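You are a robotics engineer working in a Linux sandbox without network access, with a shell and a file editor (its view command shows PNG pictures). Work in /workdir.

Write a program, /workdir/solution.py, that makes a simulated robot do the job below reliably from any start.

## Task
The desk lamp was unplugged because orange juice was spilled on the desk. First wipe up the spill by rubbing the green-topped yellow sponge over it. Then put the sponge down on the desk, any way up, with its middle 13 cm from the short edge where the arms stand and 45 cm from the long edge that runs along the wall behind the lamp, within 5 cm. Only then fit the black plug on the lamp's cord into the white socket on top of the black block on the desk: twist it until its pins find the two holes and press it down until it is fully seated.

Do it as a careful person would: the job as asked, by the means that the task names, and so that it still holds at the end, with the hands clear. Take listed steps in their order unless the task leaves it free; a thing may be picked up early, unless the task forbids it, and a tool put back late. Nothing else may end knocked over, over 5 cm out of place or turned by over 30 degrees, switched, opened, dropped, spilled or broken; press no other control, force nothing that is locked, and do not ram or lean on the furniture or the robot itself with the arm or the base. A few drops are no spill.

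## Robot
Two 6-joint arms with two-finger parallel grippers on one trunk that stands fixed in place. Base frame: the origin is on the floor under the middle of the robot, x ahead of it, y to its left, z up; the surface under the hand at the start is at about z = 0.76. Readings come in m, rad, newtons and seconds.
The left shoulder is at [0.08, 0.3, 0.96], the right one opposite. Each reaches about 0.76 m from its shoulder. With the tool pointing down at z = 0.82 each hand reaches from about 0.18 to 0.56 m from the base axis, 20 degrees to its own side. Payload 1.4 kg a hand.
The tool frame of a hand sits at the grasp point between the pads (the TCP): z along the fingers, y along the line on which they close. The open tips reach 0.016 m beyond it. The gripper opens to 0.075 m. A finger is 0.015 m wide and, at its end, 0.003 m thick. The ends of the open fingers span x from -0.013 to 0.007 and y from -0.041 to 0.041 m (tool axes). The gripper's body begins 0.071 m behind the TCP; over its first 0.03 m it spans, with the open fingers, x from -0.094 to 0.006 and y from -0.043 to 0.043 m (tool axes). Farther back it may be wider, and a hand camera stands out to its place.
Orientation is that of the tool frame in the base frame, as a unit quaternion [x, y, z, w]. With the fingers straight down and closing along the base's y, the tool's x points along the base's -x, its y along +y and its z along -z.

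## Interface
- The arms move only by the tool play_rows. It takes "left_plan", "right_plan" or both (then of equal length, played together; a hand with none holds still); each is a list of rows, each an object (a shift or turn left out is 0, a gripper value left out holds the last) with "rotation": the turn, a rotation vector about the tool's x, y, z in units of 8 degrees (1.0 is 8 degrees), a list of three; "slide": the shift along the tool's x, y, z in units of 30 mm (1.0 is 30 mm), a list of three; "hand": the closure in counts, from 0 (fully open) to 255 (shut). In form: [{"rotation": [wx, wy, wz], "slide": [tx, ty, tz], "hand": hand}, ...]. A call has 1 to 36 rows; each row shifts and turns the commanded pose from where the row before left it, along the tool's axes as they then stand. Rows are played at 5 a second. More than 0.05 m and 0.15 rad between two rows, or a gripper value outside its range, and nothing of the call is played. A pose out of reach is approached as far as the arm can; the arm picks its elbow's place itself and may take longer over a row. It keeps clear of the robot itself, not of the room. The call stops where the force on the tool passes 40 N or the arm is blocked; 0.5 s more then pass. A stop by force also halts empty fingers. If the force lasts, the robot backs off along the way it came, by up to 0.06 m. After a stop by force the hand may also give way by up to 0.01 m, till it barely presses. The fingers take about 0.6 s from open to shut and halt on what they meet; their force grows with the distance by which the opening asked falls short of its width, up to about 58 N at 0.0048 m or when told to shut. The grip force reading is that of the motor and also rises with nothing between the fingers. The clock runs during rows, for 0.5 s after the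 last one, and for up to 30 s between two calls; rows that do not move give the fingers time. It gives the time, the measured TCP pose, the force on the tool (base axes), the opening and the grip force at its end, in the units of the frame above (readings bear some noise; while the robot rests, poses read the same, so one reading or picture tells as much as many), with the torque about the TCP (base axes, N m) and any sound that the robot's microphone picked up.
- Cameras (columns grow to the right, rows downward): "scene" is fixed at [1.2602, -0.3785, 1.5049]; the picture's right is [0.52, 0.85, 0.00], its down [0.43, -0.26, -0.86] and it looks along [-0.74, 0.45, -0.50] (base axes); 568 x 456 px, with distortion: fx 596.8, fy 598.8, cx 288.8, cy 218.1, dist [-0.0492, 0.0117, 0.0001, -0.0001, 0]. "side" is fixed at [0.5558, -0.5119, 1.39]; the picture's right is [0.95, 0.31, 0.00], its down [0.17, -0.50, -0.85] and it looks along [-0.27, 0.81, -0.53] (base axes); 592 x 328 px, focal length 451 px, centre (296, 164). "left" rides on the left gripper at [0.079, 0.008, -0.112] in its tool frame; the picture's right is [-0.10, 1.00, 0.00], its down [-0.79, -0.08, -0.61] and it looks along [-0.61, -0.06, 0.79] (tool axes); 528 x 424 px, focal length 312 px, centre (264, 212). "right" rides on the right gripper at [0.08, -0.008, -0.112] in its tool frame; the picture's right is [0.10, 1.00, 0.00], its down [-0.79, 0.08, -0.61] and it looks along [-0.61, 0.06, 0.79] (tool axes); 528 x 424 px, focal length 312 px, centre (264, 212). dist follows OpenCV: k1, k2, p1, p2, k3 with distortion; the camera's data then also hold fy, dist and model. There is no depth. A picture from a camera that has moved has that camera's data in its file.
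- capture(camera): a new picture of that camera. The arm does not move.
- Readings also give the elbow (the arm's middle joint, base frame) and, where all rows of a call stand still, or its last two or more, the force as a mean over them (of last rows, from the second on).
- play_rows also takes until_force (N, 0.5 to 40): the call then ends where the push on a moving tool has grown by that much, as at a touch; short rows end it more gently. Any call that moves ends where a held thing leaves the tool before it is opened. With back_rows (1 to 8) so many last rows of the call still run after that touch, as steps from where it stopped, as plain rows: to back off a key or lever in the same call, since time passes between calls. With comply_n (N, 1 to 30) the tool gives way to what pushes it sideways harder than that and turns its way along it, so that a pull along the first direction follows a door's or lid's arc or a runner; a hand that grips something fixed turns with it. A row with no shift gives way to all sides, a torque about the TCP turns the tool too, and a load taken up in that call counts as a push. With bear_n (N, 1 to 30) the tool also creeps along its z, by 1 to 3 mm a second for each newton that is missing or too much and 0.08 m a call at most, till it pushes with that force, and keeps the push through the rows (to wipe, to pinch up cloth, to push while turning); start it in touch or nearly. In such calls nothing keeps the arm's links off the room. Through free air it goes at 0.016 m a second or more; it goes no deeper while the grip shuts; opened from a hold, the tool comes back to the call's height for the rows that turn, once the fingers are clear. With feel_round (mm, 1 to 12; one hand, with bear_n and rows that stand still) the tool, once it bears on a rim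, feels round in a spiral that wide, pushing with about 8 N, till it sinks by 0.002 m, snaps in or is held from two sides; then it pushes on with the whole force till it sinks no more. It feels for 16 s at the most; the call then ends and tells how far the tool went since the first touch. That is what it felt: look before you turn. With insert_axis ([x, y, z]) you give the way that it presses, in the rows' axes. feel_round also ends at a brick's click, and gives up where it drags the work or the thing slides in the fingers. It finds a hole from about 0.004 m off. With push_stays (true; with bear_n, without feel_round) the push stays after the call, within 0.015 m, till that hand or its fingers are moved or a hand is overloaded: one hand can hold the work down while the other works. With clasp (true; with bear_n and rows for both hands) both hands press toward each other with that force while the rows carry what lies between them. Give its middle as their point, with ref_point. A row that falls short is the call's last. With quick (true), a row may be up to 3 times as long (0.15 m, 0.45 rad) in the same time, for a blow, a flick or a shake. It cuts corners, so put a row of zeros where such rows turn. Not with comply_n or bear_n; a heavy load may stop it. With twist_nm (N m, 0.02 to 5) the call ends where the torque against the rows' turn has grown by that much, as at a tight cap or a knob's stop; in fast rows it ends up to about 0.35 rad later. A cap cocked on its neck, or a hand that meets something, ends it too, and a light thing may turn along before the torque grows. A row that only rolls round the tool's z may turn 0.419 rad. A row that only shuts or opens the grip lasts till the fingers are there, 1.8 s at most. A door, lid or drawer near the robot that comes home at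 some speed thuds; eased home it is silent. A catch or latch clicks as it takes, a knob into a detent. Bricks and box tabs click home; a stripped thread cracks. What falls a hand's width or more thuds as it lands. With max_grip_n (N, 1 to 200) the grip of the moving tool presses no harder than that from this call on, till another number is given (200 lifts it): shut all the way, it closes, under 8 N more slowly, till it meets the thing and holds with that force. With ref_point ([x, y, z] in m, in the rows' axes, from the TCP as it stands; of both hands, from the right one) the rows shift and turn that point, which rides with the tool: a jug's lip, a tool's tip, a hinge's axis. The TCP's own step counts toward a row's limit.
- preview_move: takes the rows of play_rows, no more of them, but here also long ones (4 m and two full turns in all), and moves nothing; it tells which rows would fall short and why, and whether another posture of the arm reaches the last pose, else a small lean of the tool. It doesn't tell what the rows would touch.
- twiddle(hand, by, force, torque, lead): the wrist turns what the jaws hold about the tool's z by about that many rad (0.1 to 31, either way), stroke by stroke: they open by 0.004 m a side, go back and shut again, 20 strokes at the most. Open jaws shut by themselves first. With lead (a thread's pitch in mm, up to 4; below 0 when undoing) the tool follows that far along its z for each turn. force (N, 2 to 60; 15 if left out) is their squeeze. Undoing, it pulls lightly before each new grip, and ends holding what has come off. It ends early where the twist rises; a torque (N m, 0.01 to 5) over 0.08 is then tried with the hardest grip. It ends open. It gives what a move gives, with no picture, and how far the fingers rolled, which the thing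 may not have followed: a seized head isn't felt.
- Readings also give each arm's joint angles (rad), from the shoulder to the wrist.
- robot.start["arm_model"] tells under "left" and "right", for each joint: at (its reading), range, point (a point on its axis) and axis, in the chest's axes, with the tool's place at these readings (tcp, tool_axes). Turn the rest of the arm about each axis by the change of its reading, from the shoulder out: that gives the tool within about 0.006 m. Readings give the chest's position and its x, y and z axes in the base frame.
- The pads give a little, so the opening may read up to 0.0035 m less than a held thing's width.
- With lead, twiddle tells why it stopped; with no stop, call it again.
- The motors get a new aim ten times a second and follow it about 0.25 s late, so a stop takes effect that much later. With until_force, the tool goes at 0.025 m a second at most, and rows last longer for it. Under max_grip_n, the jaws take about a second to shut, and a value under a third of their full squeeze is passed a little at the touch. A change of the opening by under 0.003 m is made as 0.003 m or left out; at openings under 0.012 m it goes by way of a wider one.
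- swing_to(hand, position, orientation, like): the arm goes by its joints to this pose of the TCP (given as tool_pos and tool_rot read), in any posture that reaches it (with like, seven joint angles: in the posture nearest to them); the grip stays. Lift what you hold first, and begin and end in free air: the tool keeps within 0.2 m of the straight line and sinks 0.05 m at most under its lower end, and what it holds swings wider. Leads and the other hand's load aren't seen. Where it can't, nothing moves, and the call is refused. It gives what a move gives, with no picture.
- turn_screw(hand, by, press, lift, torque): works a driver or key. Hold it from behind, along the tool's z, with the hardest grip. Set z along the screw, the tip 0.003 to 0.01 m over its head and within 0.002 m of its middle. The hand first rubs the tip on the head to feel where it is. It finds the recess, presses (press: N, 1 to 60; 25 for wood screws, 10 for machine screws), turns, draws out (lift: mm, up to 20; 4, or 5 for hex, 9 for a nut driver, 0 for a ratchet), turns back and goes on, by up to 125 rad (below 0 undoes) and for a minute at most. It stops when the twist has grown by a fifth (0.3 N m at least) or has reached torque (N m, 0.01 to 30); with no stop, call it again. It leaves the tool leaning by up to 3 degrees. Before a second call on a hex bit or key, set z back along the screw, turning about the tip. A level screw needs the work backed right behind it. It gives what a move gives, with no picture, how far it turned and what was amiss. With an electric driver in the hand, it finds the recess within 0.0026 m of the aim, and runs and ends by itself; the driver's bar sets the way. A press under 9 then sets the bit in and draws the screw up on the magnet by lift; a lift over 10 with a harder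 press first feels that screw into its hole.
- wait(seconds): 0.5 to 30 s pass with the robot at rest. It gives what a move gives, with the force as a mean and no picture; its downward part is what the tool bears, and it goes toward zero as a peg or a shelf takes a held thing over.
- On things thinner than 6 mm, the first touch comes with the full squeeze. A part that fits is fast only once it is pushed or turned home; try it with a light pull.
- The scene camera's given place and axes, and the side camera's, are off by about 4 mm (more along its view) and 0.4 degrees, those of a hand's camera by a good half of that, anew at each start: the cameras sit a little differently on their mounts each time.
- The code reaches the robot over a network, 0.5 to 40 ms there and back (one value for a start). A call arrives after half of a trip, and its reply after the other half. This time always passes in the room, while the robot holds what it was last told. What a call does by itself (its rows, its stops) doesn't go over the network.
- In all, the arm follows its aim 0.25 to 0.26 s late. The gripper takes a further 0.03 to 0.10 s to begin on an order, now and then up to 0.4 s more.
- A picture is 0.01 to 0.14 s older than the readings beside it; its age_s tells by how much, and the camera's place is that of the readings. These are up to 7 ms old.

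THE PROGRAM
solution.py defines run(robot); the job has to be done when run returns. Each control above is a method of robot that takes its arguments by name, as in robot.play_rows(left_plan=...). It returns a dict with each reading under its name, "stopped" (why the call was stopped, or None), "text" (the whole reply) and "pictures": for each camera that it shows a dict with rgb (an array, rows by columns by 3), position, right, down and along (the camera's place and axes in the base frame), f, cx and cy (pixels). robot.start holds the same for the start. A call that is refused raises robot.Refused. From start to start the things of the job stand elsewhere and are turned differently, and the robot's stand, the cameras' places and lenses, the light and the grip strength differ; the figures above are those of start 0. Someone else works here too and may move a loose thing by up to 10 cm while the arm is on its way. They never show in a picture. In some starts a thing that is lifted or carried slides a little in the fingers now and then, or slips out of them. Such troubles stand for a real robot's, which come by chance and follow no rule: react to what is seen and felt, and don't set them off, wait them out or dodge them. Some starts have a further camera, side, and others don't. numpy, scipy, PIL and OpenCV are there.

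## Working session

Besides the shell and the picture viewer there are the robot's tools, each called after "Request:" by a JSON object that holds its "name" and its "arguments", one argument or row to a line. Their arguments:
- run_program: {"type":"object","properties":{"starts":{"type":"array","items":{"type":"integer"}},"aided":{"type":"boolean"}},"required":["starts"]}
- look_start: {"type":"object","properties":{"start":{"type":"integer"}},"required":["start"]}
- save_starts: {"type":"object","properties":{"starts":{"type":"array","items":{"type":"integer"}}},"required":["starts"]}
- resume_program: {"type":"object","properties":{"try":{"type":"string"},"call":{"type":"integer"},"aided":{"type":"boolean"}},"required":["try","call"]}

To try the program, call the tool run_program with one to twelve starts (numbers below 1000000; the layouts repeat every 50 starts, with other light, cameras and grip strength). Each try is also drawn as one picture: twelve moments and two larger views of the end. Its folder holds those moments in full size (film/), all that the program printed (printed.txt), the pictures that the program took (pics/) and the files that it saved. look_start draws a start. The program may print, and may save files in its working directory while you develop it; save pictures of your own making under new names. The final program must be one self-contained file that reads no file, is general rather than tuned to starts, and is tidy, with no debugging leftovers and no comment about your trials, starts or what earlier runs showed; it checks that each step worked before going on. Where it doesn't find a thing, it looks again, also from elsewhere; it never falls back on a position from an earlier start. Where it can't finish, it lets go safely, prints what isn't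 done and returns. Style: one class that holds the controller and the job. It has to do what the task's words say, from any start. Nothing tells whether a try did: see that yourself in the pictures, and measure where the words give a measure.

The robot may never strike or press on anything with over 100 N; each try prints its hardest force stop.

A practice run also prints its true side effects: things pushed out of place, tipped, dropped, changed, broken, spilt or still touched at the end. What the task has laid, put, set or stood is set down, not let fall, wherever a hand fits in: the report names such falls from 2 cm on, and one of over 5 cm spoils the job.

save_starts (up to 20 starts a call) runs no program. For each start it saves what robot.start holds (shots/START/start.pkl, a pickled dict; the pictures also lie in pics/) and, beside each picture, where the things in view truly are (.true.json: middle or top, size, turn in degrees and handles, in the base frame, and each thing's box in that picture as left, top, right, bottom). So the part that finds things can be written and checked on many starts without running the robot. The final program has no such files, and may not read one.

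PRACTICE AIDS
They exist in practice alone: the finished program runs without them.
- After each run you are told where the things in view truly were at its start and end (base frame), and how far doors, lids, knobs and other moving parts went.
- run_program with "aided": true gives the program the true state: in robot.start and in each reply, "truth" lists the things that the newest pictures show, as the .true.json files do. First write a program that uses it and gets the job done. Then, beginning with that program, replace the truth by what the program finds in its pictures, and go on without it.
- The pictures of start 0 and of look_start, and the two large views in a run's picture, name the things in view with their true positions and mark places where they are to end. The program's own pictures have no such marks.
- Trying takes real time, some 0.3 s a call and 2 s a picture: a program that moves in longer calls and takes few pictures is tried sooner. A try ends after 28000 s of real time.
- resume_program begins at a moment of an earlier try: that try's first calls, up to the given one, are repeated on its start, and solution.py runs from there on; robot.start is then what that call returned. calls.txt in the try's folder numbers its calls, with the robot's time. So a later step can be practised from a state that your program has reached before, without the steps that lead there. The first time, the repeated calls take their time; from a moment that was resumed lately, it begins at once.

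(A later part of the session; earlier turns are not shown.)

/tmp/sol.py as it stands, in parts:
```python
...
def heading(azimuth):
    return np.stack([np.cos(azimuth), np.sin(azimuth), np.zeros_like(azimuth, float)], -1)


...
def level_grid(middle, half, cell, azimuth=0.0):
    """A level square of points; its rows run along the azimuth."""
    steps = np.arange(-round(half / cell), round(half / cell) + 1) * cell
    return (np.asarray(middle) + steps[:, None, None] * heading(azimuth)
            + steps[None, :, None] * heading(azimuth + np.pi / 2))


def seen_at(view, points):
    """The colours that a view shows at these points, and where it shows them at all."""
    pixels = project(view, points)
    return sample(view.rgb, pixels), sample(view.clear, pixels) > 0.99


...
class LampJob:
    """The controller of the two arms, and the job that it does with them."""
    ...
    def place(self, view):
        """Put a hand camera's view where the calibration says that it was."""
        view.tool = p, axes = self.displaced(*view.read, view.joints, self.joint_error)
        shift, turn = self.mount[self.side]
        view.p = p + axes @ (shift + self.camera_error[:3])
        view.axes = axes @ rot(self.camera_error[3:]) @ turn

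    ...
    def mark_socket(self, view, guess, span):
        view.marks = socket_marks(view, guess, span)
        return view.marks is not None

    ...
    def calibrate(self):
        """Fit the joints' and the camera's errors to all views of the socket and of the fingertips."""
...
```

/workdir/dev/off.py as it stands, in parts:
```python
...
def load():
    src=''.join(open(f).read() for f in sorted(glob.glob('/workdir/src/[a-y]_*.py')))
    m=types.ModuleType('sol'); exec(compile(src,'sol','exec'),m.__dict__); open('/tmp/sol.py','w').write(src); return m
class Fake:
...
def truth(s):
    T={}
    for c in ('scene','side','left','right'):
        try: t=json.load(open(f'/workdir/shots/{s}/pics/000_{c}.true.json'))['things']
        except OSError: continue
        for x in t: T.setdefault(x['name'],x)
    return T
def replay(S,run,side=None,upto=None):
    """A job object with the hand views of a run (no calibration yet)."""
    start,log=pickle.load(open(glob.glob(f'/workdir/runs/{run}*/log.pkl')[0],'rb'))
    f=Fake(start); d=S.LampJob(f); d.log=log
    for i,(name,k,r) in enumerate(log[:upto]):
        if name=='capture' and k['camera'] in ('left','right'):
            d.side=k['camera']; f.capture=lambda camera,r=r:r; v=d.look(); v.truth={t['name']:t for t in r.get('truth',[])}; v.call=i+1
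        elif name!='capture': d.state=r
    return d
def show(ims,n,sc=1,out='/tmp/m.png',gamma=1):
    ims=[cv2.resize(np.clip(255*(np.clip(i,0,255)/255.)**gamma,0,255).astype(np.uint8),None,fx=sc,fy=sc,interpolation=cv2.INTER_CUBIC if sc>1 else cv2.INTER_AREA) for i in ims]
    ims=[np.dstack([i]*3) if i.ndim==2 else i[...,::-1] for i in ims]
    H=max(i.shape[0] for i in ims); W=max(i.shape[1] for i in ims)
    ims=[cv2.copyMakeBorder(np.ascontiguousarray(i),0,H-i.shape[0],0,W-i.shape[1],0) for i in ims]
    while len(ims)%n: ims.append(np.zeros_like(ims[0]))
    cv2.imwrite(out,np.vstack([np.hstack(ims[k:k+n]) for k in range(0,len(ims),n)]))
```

Request:
{"name": "run_program", "arguments": {
  "starts": [29,31,32,36,40,43,45,30],
  "aided": true
}}

```text
start 29: the program ran to its end; ended at 40 s after 43 calls; force stops 0; side effects: sponge was laid on the spill, not wiped over it; picture: runs/022_start29/film.png
truly, at the start (base frame, m): sponge middle [0.385, 0.225, 0.776]; desk middle [1.185, -0.23, 0.38], turned 0.0 degrees; lamp plug middle [0.604, 0.108, 0.78], turned 39.0 degrees; desk socket middle [0.58, 0.33, 0.794], turned 0.0 degrees; coin middle [0.48, -0.235, 0.761], turned 150.0 degrees; coin middle [0.515, -0.19, 0.761], turned 50.0 degrees; magnifying glass middle [0.4, -0.31, 0.769], turned 12.0 degrees; coin middle [0.565, -0.175, 0.761], turned 100.0 degrees; coin middle [0.55, -0.23, 0.761], turned 0.0 degrees
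truly, at the end (base frame, m): sponge middle [0.385, 0.225, 0.776]; desk middle [1.185, -0.23, 0.38], turned 0.0 degrees; lamp plug middle [0.604, 0.108, 0.78], turned 39.0 degrees; desk socket middle [0.58, 0.33, 0.794], turned 0.0 degrees; magnifying glass middle [0.4, -0.31, 0.769], turned 12.0 degrees; coin middle [0.48, -0.235, 0.761], turned 150.0 degrees; coin middle [0.515, -0.19, 0.761], turned 50.0 degrees; coin middle [0.565, -0.175, 0.761], turned 100.0 degrees; note checker middle [0.68, 0.02, 0.804], turned 0.0 degrees; ruler middle [0.5, -0.405, 0.761], turned 1.0 degrees; coin middle [0.55, -0.23, 0.761], turned 0.0 degrees
truly, parts that move: note checker switch turns from -12 (shut) to 12 (open) degrees: -12 at the start, -12 to -12 on the way, -12 at the end; desk lamp switch turns from -12 (shut) to 12 (open) degrees: 12 at the start, 12 to 12 on the way, 12 at the end
[None, None, 117, 102, 111, 102, 117] [0.5926 0.328  0.805 ] 0.1 [ 0.  -0.1 -0.3 -2.2 -0.5  0.9] [ 3.1 -3.3 -1.7]

start 31: the program ran to its end; ended at 40 s after 43 calls; force stops 0; side effects: sponge was laid on the spill, not wiped over it; picture: runs/022_start31/film.png
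truly, at the start (base frame, m): sponge middle [0.525, 0.148, 0.776]; desk middle [1.335, -0.28, 0.38], turned 0.0 degrees; lamp plug middle [0.618, 0.147, 0.778], turned -157.0 degrees; desk socket middle [0.73, 0.28, 0.794], turned 0.0 degrees
truly, at the end (base frame, m): sponge middle [0.525, 0.148, 0.776]; desk middle [1.335, -0.28, 0.38], turned 0.0 degrees; lamp plug middle [0.618, 0.147, 0.778], turned -157.0 degrees; desk socket middle [0.73, 0.28, 0.794], turned 0.0 degrees; coin middle [0.665, -0.24, 0.761], turned 50.0 degrees; coin middle [0.63, -0.285, 0.761], turned 150.0 degrees; coin middle [0.715, -0.225, 0.761], turned 100.0 degrees; magnifying glass middle [0.55, -0.36, 0.769], turned 12.0 degrees; coin middle [0.7, -0.28, 0.761], turned 0.0 degrees; note checker middle [0.83, -0.03, 0.804], turned 0.0 degrees
truly, parts that move: note checker switch turns from -12 (shut) to 12 (open) degrees: -12 at the start, -12 to -12 on the way, -12 at the end; desk lamp switch turns from -12 (shut) to 12 (open) degrees: 12 at the start, 12 to 12 on the way, 12 at the end
[None, None, 117, 102, 113, 101, 102] [0.7323 0.2799 0.805 ] -0.1 [ 0.  -0.1  0.2 -0.2 -0.1  0.2] [ 1.  -0.6 -2.6]

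start 32: the program ran to its end; ended at 42 s after 43 calls; force stops 0; side effects: sponge was laid on the spill, not wiped over it; picture: runs/022_start32/film.png
truly, at the start (base frame, m): sponge middle [0.418, 0.274, 0.776]; desk middle [1.235, -0.18, 0.38], turned 0.0 degrees; lamp plug middle [0.601, 0.161, 0.781], turned -125.0 degrees; desk socket middle [0.63, 0.38, 0.794], turned 0.0 degrees; coin middle [0.53, -0.185, 0.761], turned 150.0 degrees; magnifying glass middle [0.45, -0.26, 0.769], turned 12.0 degrees; coin middle [0.565, -0.14, 0.761], turned 50.0 degrees; coin middle [0.615, -0.125, 0.761], turned 100.0 degrees; coin middle [0.6, -0.18, 0.761], turned 0.0 degrees
truly, at the end (base frame, m): sponge middle [0.418, 0.274, 0.776]; desk middle [1.235, -0.18, 0.38], turned 0.0 degrees; lamp plug middle [0.601, 0.161, 0.781], turned -125.0 degrees; desk socket middle [0.63, 0.38, 0.794], turned 0.0 degrees; magnifying glass middle [0.45, -0.26, 0.769], turned 12.0 degrees; coin middle [0.565, -0.14, 0.761], turned 50.0 degrees; coin middle [0.53, -0.185, 0.761], turned 150.0 degrees; coin middle [0.615, -0.125, 0.761], turned 100.0 degrees; note checker middle [0.73, 0.07, 0.804], turned 0.0 degrees; coin middle [0.6, -0.18, 0.761], turned 0.0 degrees; ruler middle [0.55, -0.355, 0.761], turned 1.0 degrees; note checker switch middle [0.8, 0.086, 0.851], turned to -12.0 degrees (shut -12.0, open 12.0)
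truly, parts that move: note checker switch turns from -12 (shut) to 12 (open) degrees: -12 at the start, -12 to -12 on the way, -12 at the end; desk lamp switch turns from -12 (shut) to 12 (open) degrees: 12 at the start, 12 to 12 on the way, 12 at the end
[None, None, 117, 102, 113, 102, 97] [0.6236 0.3847 0.805 ] 0.7 [ 0.  -0.   0.5  1.4  0.9  1. ] [ 0.3  0.  -2.1]

start 36: the program ran to its end; ended at 42 s after 43 calls; force stops 0; side effects: sponge was laid on the spill, not wiped over it; picture: runs/022_start36/film.png
truly, at the start (base frame, m): sponge middle [0.339, 0.262, 0.776]; desk middle [1.135, -0.18, 0.38], turned 0.0 degrees; lamp plug middle [0.494, 0.256, 0.781], turned -148.0 degrees; desk socket middle [0.53, 0.38, 0.794], turned 0.0 degrees; magnifying glass middle [0.35, -0.26, 0.769], turned 12.0 degrees; ruler middle [0.45, -0.355, 0.761], turned 1.0 degrees; coin middle [0.43, -0.185, 0.761], turned 150.0 degrees; coin middle [0.5, -0.18, 0.761], turned 0.0 degrees; coin middle [0.465, -0.14, 0.761], turned 50.0 degrees; coin middle [0.515, -0.125, 0.761], turned 100.0 degrees; calculator middle [0.65, -0.22, 0.77], turned -8.0 degrees; highlighter middle [0.76, -0.27, 0.769], turned 75.0 degrees; lamp cord middle [0.606, 0.335, 0.77]; usb stick middle [0.74, -0.12, 0.764], turned 40.0 degrees; eraser middle [0.65, 0.235, 0.766], turned 25.0 degrees
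truly, at the end (base frame, m): sponge middle [0.339, 0.262, 0.776]; desk middle [1.135, -0.18, 0.38], turned 0.0 degrees; lamp plug middle [0.494, 0.256, 0.781], turned -148.0 degrees; desk socket middle [0.53, 0.38, 0.794], turned 0.0 degrees; magnifying glass middle [0.35, -0.26, 0.769], turned 12.0 degrees; ruler middle [0.45, -0.355, 0.761], turned 1.0 degrees; coin middle [0.43, -0.185, 0.761], turned 150.0 degrees; coin middle [0.465, -0.14, 0.761], turned 50.0 degrees; coin middle [0.515, -0.125, 0.761], turned 100.0 degrees; coin middle [0.5, -0.18, 0.761], turned 0.0 degrees; note checker middle [0.63, 0.07, 0.804], turned 0.0 degrees; note checker switch middle [0.7, 0.086, 0.851], turned to -12.0 degrees (shut -12.0, open 12.0)
truly, parts that move: note checker switch turns from -12 (shut) to 12 (open) degrees: -12 at the start, -12 to -12 on the way, -12 at the end; desk lamp switch turns from -12 (shut) to 12 (open) degrees: 12 at the start, 12 to 12 on the way, 12 at the end
[None, None, 117, 102, 115, 102, 117] [0.5277 0.3757 0.805 ] 0.3 [ 0.  -0.2  0.3  0.6 -0.7  4.5] [ 3.6  1.7 -1.4]

start 40: the program ran to its end; ended at 42 s after 43 calls; force stops 0; side effects: sponge was laid on the spill, not wiped over it; picture: runs/022_start40/film.png
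truly, at the start (base frame, m): sponge middle [0.368, 0.214, 0.776]; desk middle [1.185, -0.23, 0.38], turned 0.0 degrees; lamp plug middle [0.521, 0.091, 0.78], turned -120.0 degrees; desk socket middle [0.58, 0.33, 0.794], turned 0.0 degrees; coin middle [0.515, -0.19, 0.761], turned 50.0 degrees; coin middle [0.48, -0.235, 0.761], turned 150.0 degrees; magnifying glass middle [0.4, -0.31, 0.769], turned 12.0 degrees; coin middle [0.565, -0.175, 0.761], turned 100.0 degrees; coin middle [0.55, -0.23, 0.761], turned 0.0 degrees; lamp cord middle [0.684, 0.222, 0.772]; note checker middle [0.68, 0.02, 0.804], turned 0.0 degrees
truly, at the end (base frame, m): sponge middle [0.368, 0.214, 0.776]; desk middle [1.185, -0.23, 0.38], turned 0.0 degrees; lamp plug middle [0.521, 0.091, 0.78], turned -120.0 degrees; desk socket middle [0.58, 0.33, 0.794], turned 0.0 degrees; magnifying glass middle [0.4, -0.31, 0.769], turned 12.0 degrees; coin middle [0.515, -0.19, 0.761], turned 50.0 degrees; coin middle [0.48, -0.235, 0.761], turned 150.0 degrees; coin middle [0.565, -0.175, 0.761], turned 100.0 degrees; note checker middle [0.68, 0.02, 0.804], turned 0.0 degrees; ruler middle [0.5, -0.405, 0.761], turned 1.0 degrees; coin middle [0.55, -0.23, 0.761], turned 0.0 degrees; note checker switch middle [0.75, 0.036, 0.851], turned to -12.0 degrees (shut -12.0, open 12.0)
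truly, parts that move: note checker switch turns from -12 (shut) to 12 (open) degrees: -12 at the start, -12 to -12 on the way, -12 at the end; desk lamp switch turns from -12 (shut) to 12 (open) degrees: 12 at the start, 12 to 12 on the way, 12 at the end
[None, None, 117, 102, 114, 102, 117] [0.5777 0.3365 0.805 ] 0.9 [ 0.  -0.2  0.5  0.5  1.1 -2. ] [-2.3 -0.5  1.2]

start 43: the program ran to its end; ended at 40 s after 43 calls; force stops 0; side effects: sponge was laid on the spill, not wiped over it; picture: runs/022_start43/film.png
truly, at the start (base frame, m): sponge middle [0.534, 0.171, 0.776]; desk middle [1.335, -0.28, 0.38], turned 0.0 degrees; lamp plug middle [0.637, 0.174, 0.778], turned -159.0 degrees; desk socket middle [0.73, 0.28, 0.794], turned 0.0 degrees
truly, at the end (base frame, m): sponge middle [0.534, 0.171, 0.776]; desk middle [1.335, -0.28, 0.38], turned 0.0 degrees; lamp plug middle [0.637, 0.174, 0.778], turned -159.0 degrees; desk socket middle [0.73, 0.28, 0.794], turned 0.0 degrees; coin middle [0.665, -0.24, 0.761], turned 50.0 degrees; coin middle [0.63, -0.285, 0.761], turned 150.0 degrees; coin middle [0.715, -0.225, 0.761], turned 100.0 degrees; magnifying glass middle [0.55, -0.36, 0.769], turned 12.0 degrees; coin middle [0.7, -0.28, 0.761], turned 0.0 degrees; note checker middle [0.83, -0.03, 0.804], turned 0.0 degrees
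truly, parts that move: note checker switch turns from -12 (shut) to 12 (open) degrees: -12 at the start, -12 to -12 on the way, -12 at the end; desk lamp switch turns from -12 (shut) to 12 (open) degrees: 12 at the start, 12 to 12 on the way, 12 at the end
[None, None, 117, 102, 106, 97, 98] [0.7312 0.2784 0.805 ] -0.2 [-0.  -0.1  0.2 -0.1 -0.7 -2. ] [ 0.6  2.  -4.2]

start 45: the program ran to its end; ended at 41 s after 43 calls; force stops 0; side effects: sponge was laid on the spill, not wiped over it; picture: runs/022_start45/film.png
truly, at the start (base frame, m): sponge middle [0.366, 0.26, 0.776]; desk middle [1.185, -0.18, 0.38], turned 0.0 degrees; lamp plug middle [0.479, 0.335, 0.789], turned -134.0 degrees; desk socket middle [0.58, 0.38, 0.794], turned 0.0 degrees; magnifying glass middle [0.4, -0.26, 0.769], turned 12.0 degrees; ruler middle [0.5, -0.355, 0.761], turned 1.0 degrees; coin middle [0.48, -0.185, 0.761], turned 150.0 degrees; coin middle [0.55, -0.18, 0.761], turned 0.0 degrees; coin middle [0.515, -0.14, 0.761], turned 50.0 degrees; coin middle [0.565, -0.125, 0.761], turned 100.0 degrees; calculator middle [0.7, -0.22, 0.77], turned -8.0 degrees; lamp cord middle [0.646, 0.345, 0.786]; highlighter middle [0.81, -0.27, 0.769], turned 75.0 degrees; usb stick middle [0.79, -0.12, 0.764], turned 40.0 degrees
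truly, at the end (base frame, m): sponge middle [0.366, 0.26, 0.776]; desk middle [1.185, -0.18, 0.38], turned 0.0 degrees; lamp plug middle [0.479, 0.335, 0.789], turned -134.0 degrees; desk socket middle [0.58, 0.38, 0.794], turned 0.0 degrees; magnifying glass middle [0.4, -0.26, 0.769], turned 12.0 degrees; coin middle [0.515, -0.14, 0.761], turned 50.0 degrees; coin middle [0.48, -0.185, 0.761], turned 150.0 degrees; ruler middle [0.5, -0.355, 0.761], turned 1.0 degrees; coin middle [0.565, -0.125, 0.761], turned 100.0 degrees; note checker middle [0.68, 0.07, 0.804], turned 0.0 degrees; coin middle [0.55, -0.18, 0.761], turned 0.0 degrees; note checker switch middle [0.75, 0.086, 0.851], turned to -12.0 degrees (shut -12.0, open 12.0)
truly, parts that move: note checker switch turns from -12 (shut) to 12 (open) degrees: -12 at the start, -12 to -12 on the way, -12 at the end; desk lamp switch turns from -12 (shut) to 12 (open) degrees: 12 at the start, 12 to 12 on the way, 12 at the end
[None, None, 117, 102, 99, 102, 117] [0.569  0.3797 0.805 ] 0.3 [ 0.  -0.1  0.7  2.3 -0.8 -1.8] [ 0.3 -1.  -3.7]

start 30: the program ran to its end; ended at 42 s after 43 calls; force stops 0; side effects: sponge was laid on the spill, not wiped over it; picture: runs/022_start30/film.png
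truly, at the start (base frame, m): sponge middle [0.539, 0.254, 0.776]; desk middle [1.335, -0.18, 0.38], turned 0.0 degrees; lamp plug middle [0.703, 0.261, 0.789], turned -94.0 degrees; desk socket middle [0.73, 0.38, 0.794], turned 0.0 degrees; magnifying glass middle [0.55, -0.26, 0.769], turned 12.0 degrees
truly, at the end (base frame, m): sponge middle [0.539, 0.254, 0.776]; desk middle [1.335, -0.18, 0.38], turned 0.0 degrees; lamp plug middle [0.703, 0.261, 0.789], turned -94.0 degrees; desk socket middle [0.73, 0.38, 0.794], turned 0.0 degrees; coin middle [0.665, -0.14, 0.761], turned 50.0 degrees; coin middle [0.63, -0.185, 0.761], turned 150.0 degrees; coin middle [0.715, -0.125, 0.761], turned 100.0 degrees; magnifying glass middle [0.55, -0.26, 0.769], turned 12.0 degrees; coin middle [0.7, -0.18, 0.761], turned 0.0 degrees; note checker middle [0.83, 0.07, 0.804], turned 0.0 degrees
truly, parts that move: note checker switch turns from -12 (shut) to 12 (open) degrees: -12 at the start, -12 to -12 on the way, -12 at the end; desk lamp switch turns from -12 (shut) to 12 (open) degrees: 12 at the start, 12 to 12 on the way, 12 at the end
[None, None, 117, 101, 110, 102, 101] [0.726 0.385 0.805] 0.4 [ 0.  -0.1  0.5  0.8  0.7 -2.1] [1.6 0.2 0.9]
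```

```bash
cd /workdir && cat >> dev/off.py <<'E'
RUNS=['021_start%d'%s for s in (0,1,2,4,7,8,9,10,12,13,18,20)]+['022_start%d'%s for s in (29,30,31,32,36,40,43,45)]
def job(S,run,marks=range(2,7)):
    """Replayed and calibrated job (calibration cached)."""
    import os
    d=replay(S,run+'/..' if False else run+'/') if False else replay(S,run)
    d.n=int(run.split('start')[1]); d.T={}
    for v in d.views:
        for k,t in v.truth.items(): d.T.setdefault(k,t)
    f=f'/tmp/cal_{run}.pkl'
    if not os.path.exists(f):
        sock=np.array(d.T['desk socket']['centre']); sock[2]=S.SOCKET_Z; d.socket=sock; d.desk_azimuth=np.radians(d.T['desk socket']['yaw'])
        for i in marks:
            if d.mark_socket(d.views[i],d.socket,0.06): d.calibrate()
        pickle.dump((d.joint_error,d.camera_error,d.socket,d.desk_azimuth),open(f,'wb'))
    d.joint_error,d.camera_error,d.socket,d.desk_azimuth=pickle.load(open(f,'rb'))
    for v in d.views: d.place(v)
    return d
E
sed -i "s#d=replay(S,run+'/..' if False else run+'/') if False else replay(S,run)#d=replay(S,run)#; s#glob.glob(f'/workdir/runs/{run}\*/log.pkl')\[0\]#f'/workdir/runs/{run}/log.pkl'#" dev/off.py
cat > /tmp/t4.py <<'E'
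import sys; sys.path.insert(0,'dev')
from off import *
S=load(); ims=[]
for run in RUNS:
    d=job(S,run); ex,ey=S.heading(d.desk_azimuth),S.heading(d.desk_azimuth+np.pi/2)
    mid=d.socket-0.19*ex-0.17*ey; mid[2]=0.76
    G=S.level_grid(mid,0.27,0.002,d.desk_azimuth)[::-1,::-1]
    if d.n in (0,1,7,8,20,30,31,45):
      for v in (d.views[0],d.views[-2],d.first_views['scene']):
        rgb,seen=S.seen_at(v,G); ims.append(rgb*seen[...,None])
show(ims,6)
E
python3 /tmp/t4.py
```

```text
(no output)
```

View /tmp/m.png

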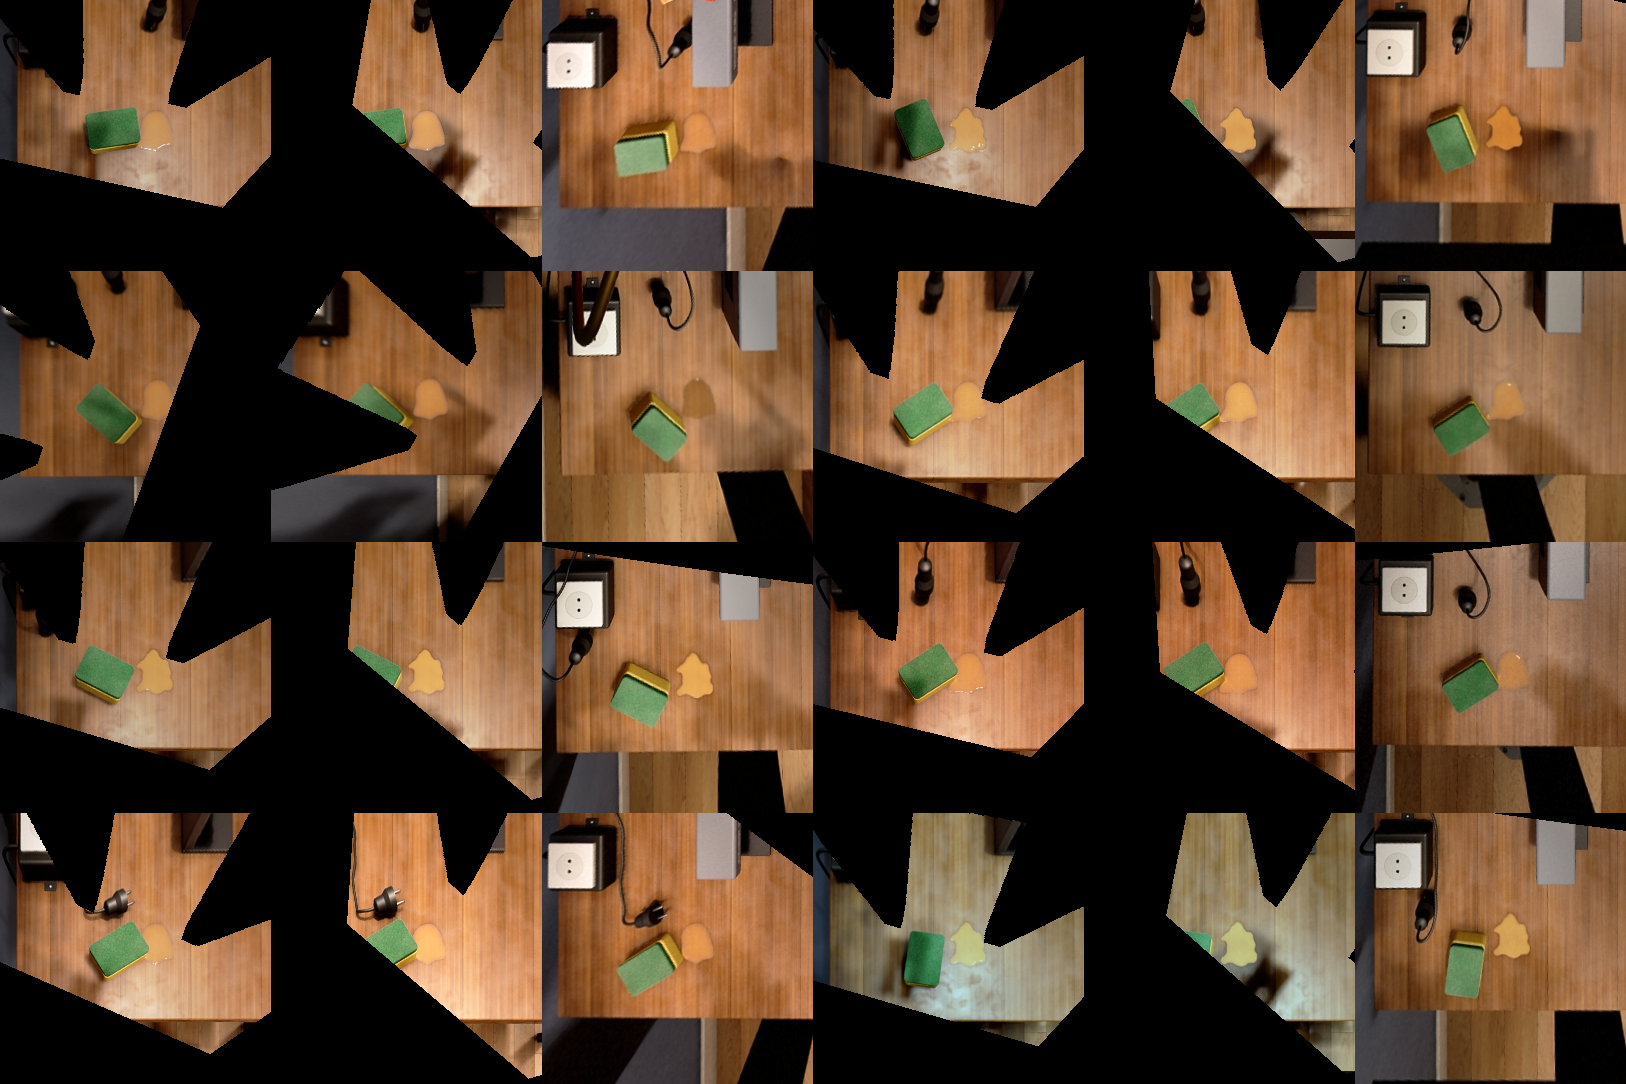

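```bash
cd /workdir && cat > /tmp/t5.py <<'E'
import sys; sys.path.insert(0,'dev')
from off import *
S=load(); ims=[]; np.set_printoptions(precision=2,suppress=True,linewidth=200)
print(truth(20)['sponge'], truth(20)['lamp plug'])
print(set(tuple(truth(s)['sponge']['size']) for s in range(50)))
def lc(c): return np.log((c[...,[0,2]]+3)/(c[...,1:2]+3))
for run in RUNS:
    d=job(S,run); ex,ey=S.heading(d.desk_azimuth),S.heading(d.desk_azimuth+np.pi/2)
    def col(v,p,h):
        rgb,seen=S.seen_at(v,S.level_grid(p,h,0.002)); return np.median(rgb[seen],0) if seen.any() else np.zeros(3)
    sp=np.array(d.T['sponge']['centre'])+d.socket-np.array(d.T['desk socket']['centre']); sp[2]=0.79
    spill=d.socket-0.18*ex-0.21*ey; spill[2]=0.76; wood=spill+0.08*ex
    v=d.views[0]; w=col(v,wood,0.04)
    print(d.n,'wood',w.round(),lc(w),'spill-wood',lc(col(v,spill,0.012))-lc(w),np.log(col(v,spill,0.012)[1]/w[1]).round(2),'green-wood',lc(col(v,sp,0.015))-lc(w),'plate',[lc(col(u,d.socket+0.033*ex,0.004)) for u in d.views[2:4]],col(d.views[2],d.socket+0.033*ex,0.004).round())
    if d.n==45: show([v.rgb[::-1,::-1] for v in d.views],5,0.55)
E
python3 /tmp/t5.py
```

```text
{'name': 'sponge', 'centre': [0.485, 0.225, 0.776], 'corners': [[0.479, 0.279, 0.763], [0.438, 0.199, 0.763], [0.491, 0.171, 0.763], [0.532, 0.251, 0.789]], 'top_z': 0.792, 'box': [296, 281, 366, 335]} {'name': 'lamp plug', 'centre': [0.59, 0.333, 0.789], 'size': [0.036, 0.036, 0.059], 'yaw': 140.0, 'tilt': 1, 'foot_top_z': [0.76, 0.819], 'box': [410, 324, 437, 363]}Traceback (most recent call last):
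  File "/tmp/t5.py", line 5, in <module>
    print(set(tuple(truth(s)['sponge']['size']) for s in range(50)))
          ~~~^^^^^^^^^^^^^^^^^^^^^^^^^^^^^^^^^^^^^^^^^^^^^^^^^^^^^^
  File "/tmp/t5.py", line 5, in <genexpr>
    print(set(tuple(truth(s)['sponge']['size']) for s in range(50)))
                    ~~~~~~~~~~~~~~~~~~^^^^^^^^
KeyError: 'size'
```

View /tmp/m.png

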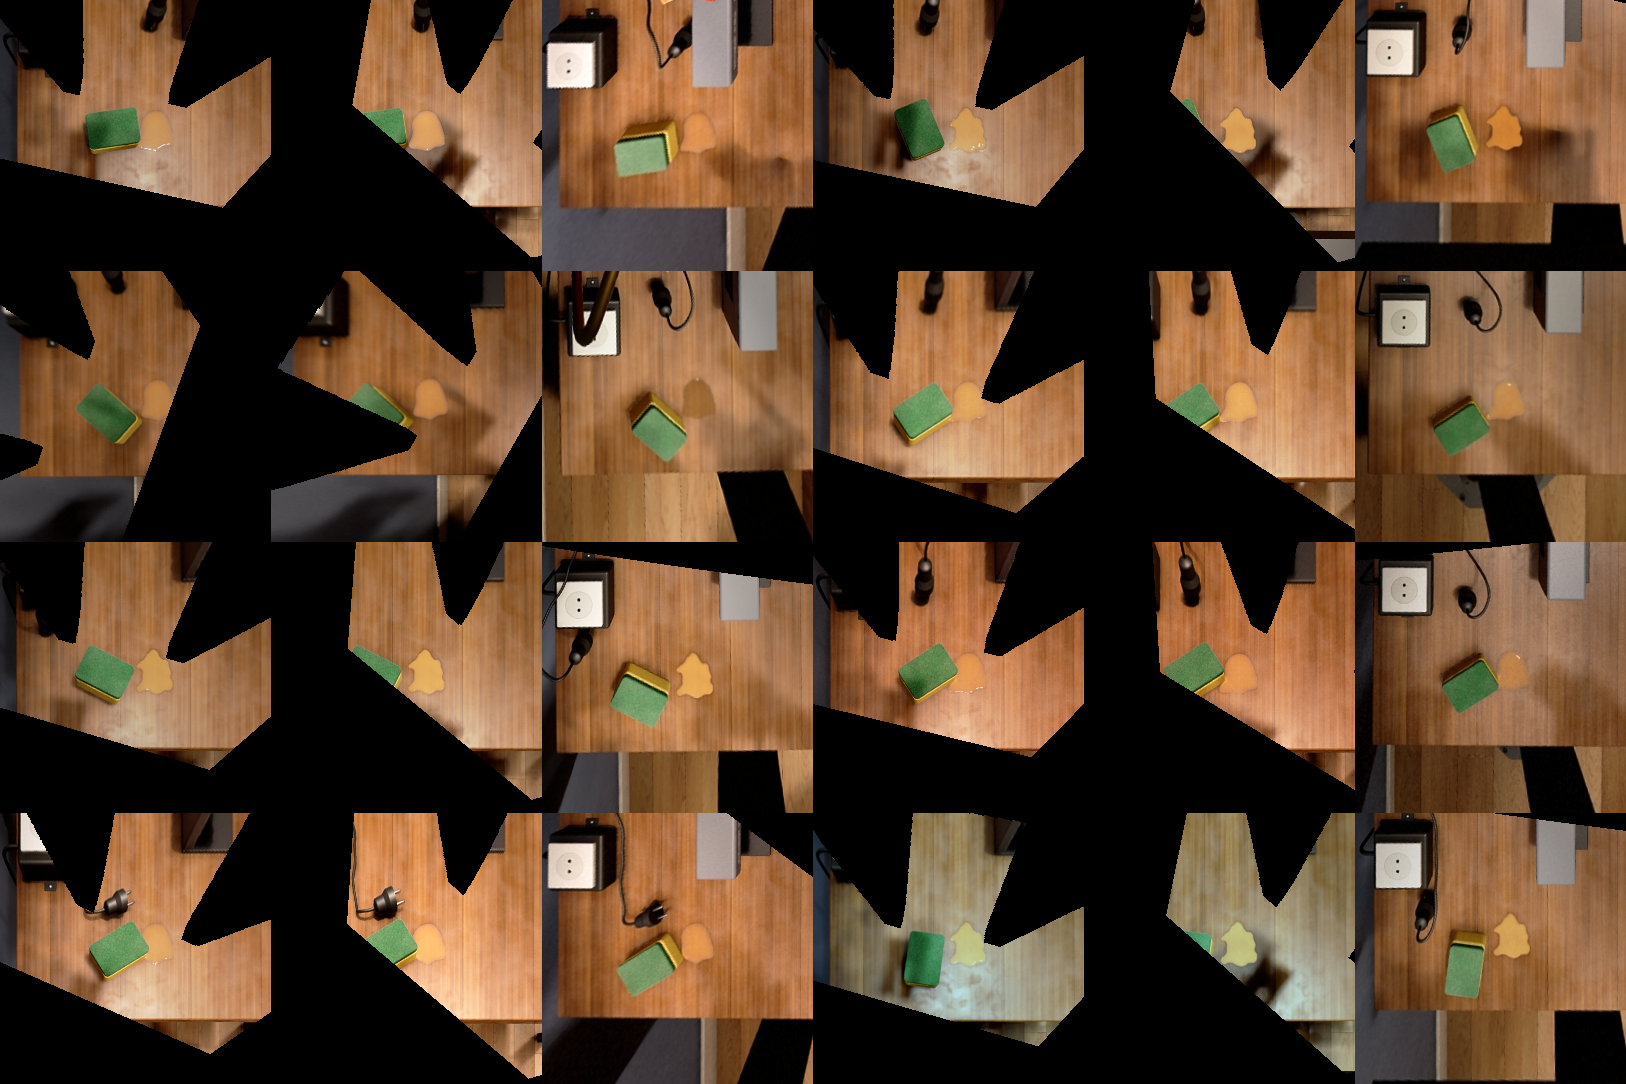

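```bash
cd /workdir && sed -i "s/^print(set(tuple.*/print(set(tuple(np.sort(np.round(np.linalg.norm(np.diff(np.array(truth(s)['sponge']['corners'])[:3,:2],axis=0),axis=1),2)).tolist()) for s in range(50)), set(truth(s)['sponge']['top_z'] for s in range(50)))/; /^print(truth(20)/d" /tmp/t5.py && python3 /tmp/t5.py
```

```text
{(0.06, 0.09)} {0.792}
0 wood [176. 124.  83.] [ 0.34 -0.39] spill-wood [-0.05 -0.08] 0.19 green-wood [-0.89 -0.21] plate [array([ 0.08, -0.08], dtype=float32), array([ 0.02, -0.04], dtype=float32)] [106.  98.  90.]
1 wood [178. 126.  86.] [ 0.34 -0.38] spill-wood [-0.06 -0.15] 0.22 green-wood [-0.95 -0.27] plate [array([ 0.09, -0.1 ], dtype=float32), array([ 0.04, -0.07], dtype=float32)] [171. 156. 140.]
2 wood [193. 129.  84.] [ 0.4  -0.41] spill-wood [-0.06 -0.09] 0.23 green-wood [-1.  -0.3] plate [array([ 0.13, -0.12], dtype=float32), array([ 0.09, -0.07], dtype=float32)] [118. 103.  91.]
4 wood [191. 127.  81.] [ 0.4  -0.44] spill-wood [-0.09 -0.14] 0.27 green-wood [-0.79 -0.03] plate [array([ 0.05, -0.04], dtype=float32), array([ 0.06, -0.04], dtype=float32)] [243. 232. 222.]
7 wood [145.  96.  54.] [ 0.41 -0.54] spill-wood [-0.05 -0.05] 0.31 green-wood [-0.9  -0.12] plate [array([ 0.06, -0.08], dtype=float32), array([ 0.06, -0.09], dtype=float32)] [200. 188. 173.]
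8 wood [197. 133.  82.] [ 0.38 -0.48] spill-wood [-0.09 -0.08] 0.23 green-wood [-0.75  0.02] plate [array([ 0.04, -0.05], dtype=float32), array([ 0.04, -0.05], dtype=float32)] [241. 233. 222.]
9 wood [176. 123.  79.] [ 0.35 -0.43] spill-wood [-0.08 -0.04] 0.22 green-wood [-0.85 -0.15] plate [array([ 0.02, -0.06], dtype=float32), array([ 0.02, -0.07], dtype=float32)] [206. 203. 190.]
10 wood [175. 118.  75.] [ 0.38 -0.44] spill-wood [-0.09 -0.07] 0.25 green-wood [-0.89 -0.2 ] plate [array([ 0.1 , -0.11], dtype=float32), array([ 0.05, -0.07], dtype=float32)] [194. 175. 157.]
12 wood [192. 133.  83.] [ 0.36 -0.46] spill-wood [-0.1  -0.08] 0.28 green-wood [-0.85 -0.08] plate [array([ 0.03, -0.06], dtype=float32), array([ 0.03, -0.06], dtype=float32)] [221. 214. 202.]
13 wood [197. 132.  84.] [ 0.4  -0.44] spill-wood [-0.06 -0.14] 0.24 green-wood [-0.94 -0.23] plate [array([ 0.11, -0.11], dtype=float32), array([ 0.07, -0.08], dtype=float32)] [174. 156. 139.]
18 wood [179. 122.  77.] [ 0.38 -0.44] spill-wood [-0.09 -0.11] 0.28 green-wood [-0.85 -0.07] plate [array([ 0.04, -0.07], dtype=float32), array([ 0.05, -0.06], dtype=float32)] [234. 224. 209.]
20 wood [170. 117.  75.] [ 0.36 -0.44] spill-wood [-0.09 -0.13] 0.28 green-wood [-0.81 -0.04] plate [array([ 0.02, -0.04], dtype=float32), array([ 0.02, -0.04], dtype=float32)] [222. 217. 209.]
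29 wood [185. 126.  81.] [ 0.37 -0.44] spill-wood [-0.06 -0.15] 0.24 green-wood [-0.92 -0.21] plate [array([ 0.07, -0.12], dtype=float32), array([ 0.05, -0.09], dtype=float32)] [180. 168. 148.]
30 wood [198. 124.  76.] [ 0.46 -0.47] spill-wood [-0.07 -0.09] 0.23 green-wood [-0.8  -0.08] plate [array([ 0.12, -0.09], dtype=float32), array([ 0.11, -0.09], dtype=float32)] [249. 221. 202.]
31 wood [204. 139.  90.] [ 0.37 -0.42] spill-wood [-0.09 -0.07] 0.21 green-wood [-0.76 -0.05] plate [array([ 0.04, -0.04], dtype=float32), array([ 0.04, -0.04], dtype=float32)] [230. 221. 212.]
32 wood [170. 112.  70.] [ 0.41 -0.45] spill-wood [-0.09 -0.11] 0.27 green-wood [-0.87 -0.11] plate [array([ 0.07, -0.06], dtype=float32), array([ 0.06, -0.04], dtype=float32)] [196. 182. 171.]
36 wood [173. 118.  79.] [ 0.38 -0.39] spill-wood [-0.03 -0.09] 0.19 green-wood [-1.1 -0.4] plate [array([ 0.13, -0.12], dtype=float32), array([ 0.09, -0.1 ], dtype=float32)] [138. 121. 107.]
40 wood [183. 128.  86.] [ 0.35 -0.39] spill-wood [-0.08 -0.16] 0.26 green-wood [-1.25 -0.59] plate [array([ 0.07, -0.07], dtype=float32), array([ 0.03, -0.06], dtype=float32)] [123. 114. 106.]
43 wood [192. 133.  86.] [ 0.36 -0.43] spill-wood [-0.07 -0.16] 0.24 green-wood [-0.79 -0.06] plate [array([ 0.02, -0.05], dtype=float32), array([ 0.02, -0.05], dtype=float32)] [224. 219. 209.]
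45 wood [166. 153. 120.] [ 0.08 -0.23] spill-wood [-0.09 -0.13] 0.24 green-wood [-1.07 -0.39] plate [array([-0.19,  0.05], dtype=float32), array([-0.22,  0.09], dtype=float32)] [110. 133. 140.]
```

```bash
cd /workdir && cat > /tmp/t6.py <<'E'
import sys; sys.path.insert(0,'dev')
from off import *
S=load(); np.set_printoptions(precision=2,suppress=True,linewidth=200)
def lc(c): return np.log((c[...,[0,2]]+3)/(c[...,1:2]+3))
def est(rgb):
    px=rgb[::3,::3].reshape(-1,3); px=px[(px[:,1]>60)&(px.max(1)<245)]
    c=lc(px); w=c[:,0]-c[:,1]; lo,hi=np.percentile(w,[60,90]); return np.median(c[(w>=lo)&(w<=hi)],0)
A={k:[] for k in ('scene','side','left','right')}
for s in range(50):
    d=S.LampJob(Fake(s))
    for k,v in d.first_views.items(): A[k].append(np.r_[s,est(v.rgb)])
for k,a in A.items():
    a=np.array(a); m=np.median(a[:,1:],0); print(k,m,np.median(abs(a[:,1:]-m),0)*1.48,[x.round(2).tolist() for x in a if abs(x[1:]-m).max()>0.12])
E
python3 /tmp/t6.py
```

```text
scene [ 0.39 -0.47] [0.03 0.04] [[17.0, 0.4399999976158142, -0.5899999737739563]]
side [ 0.38 -0.46] [0.03 0.03] [[38.0, 0.5099999904632568, -0.5299999713897705]]
left [ 0.39 -0.5 ] [0.03 0.04] [[24.0, 0.3499999940395355, -0.3400000035762787], [45.0, 0.11999999731779099, -0.33000001311302185]]
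right [ 0.42 -0.57] [0.02 0.05] []
```

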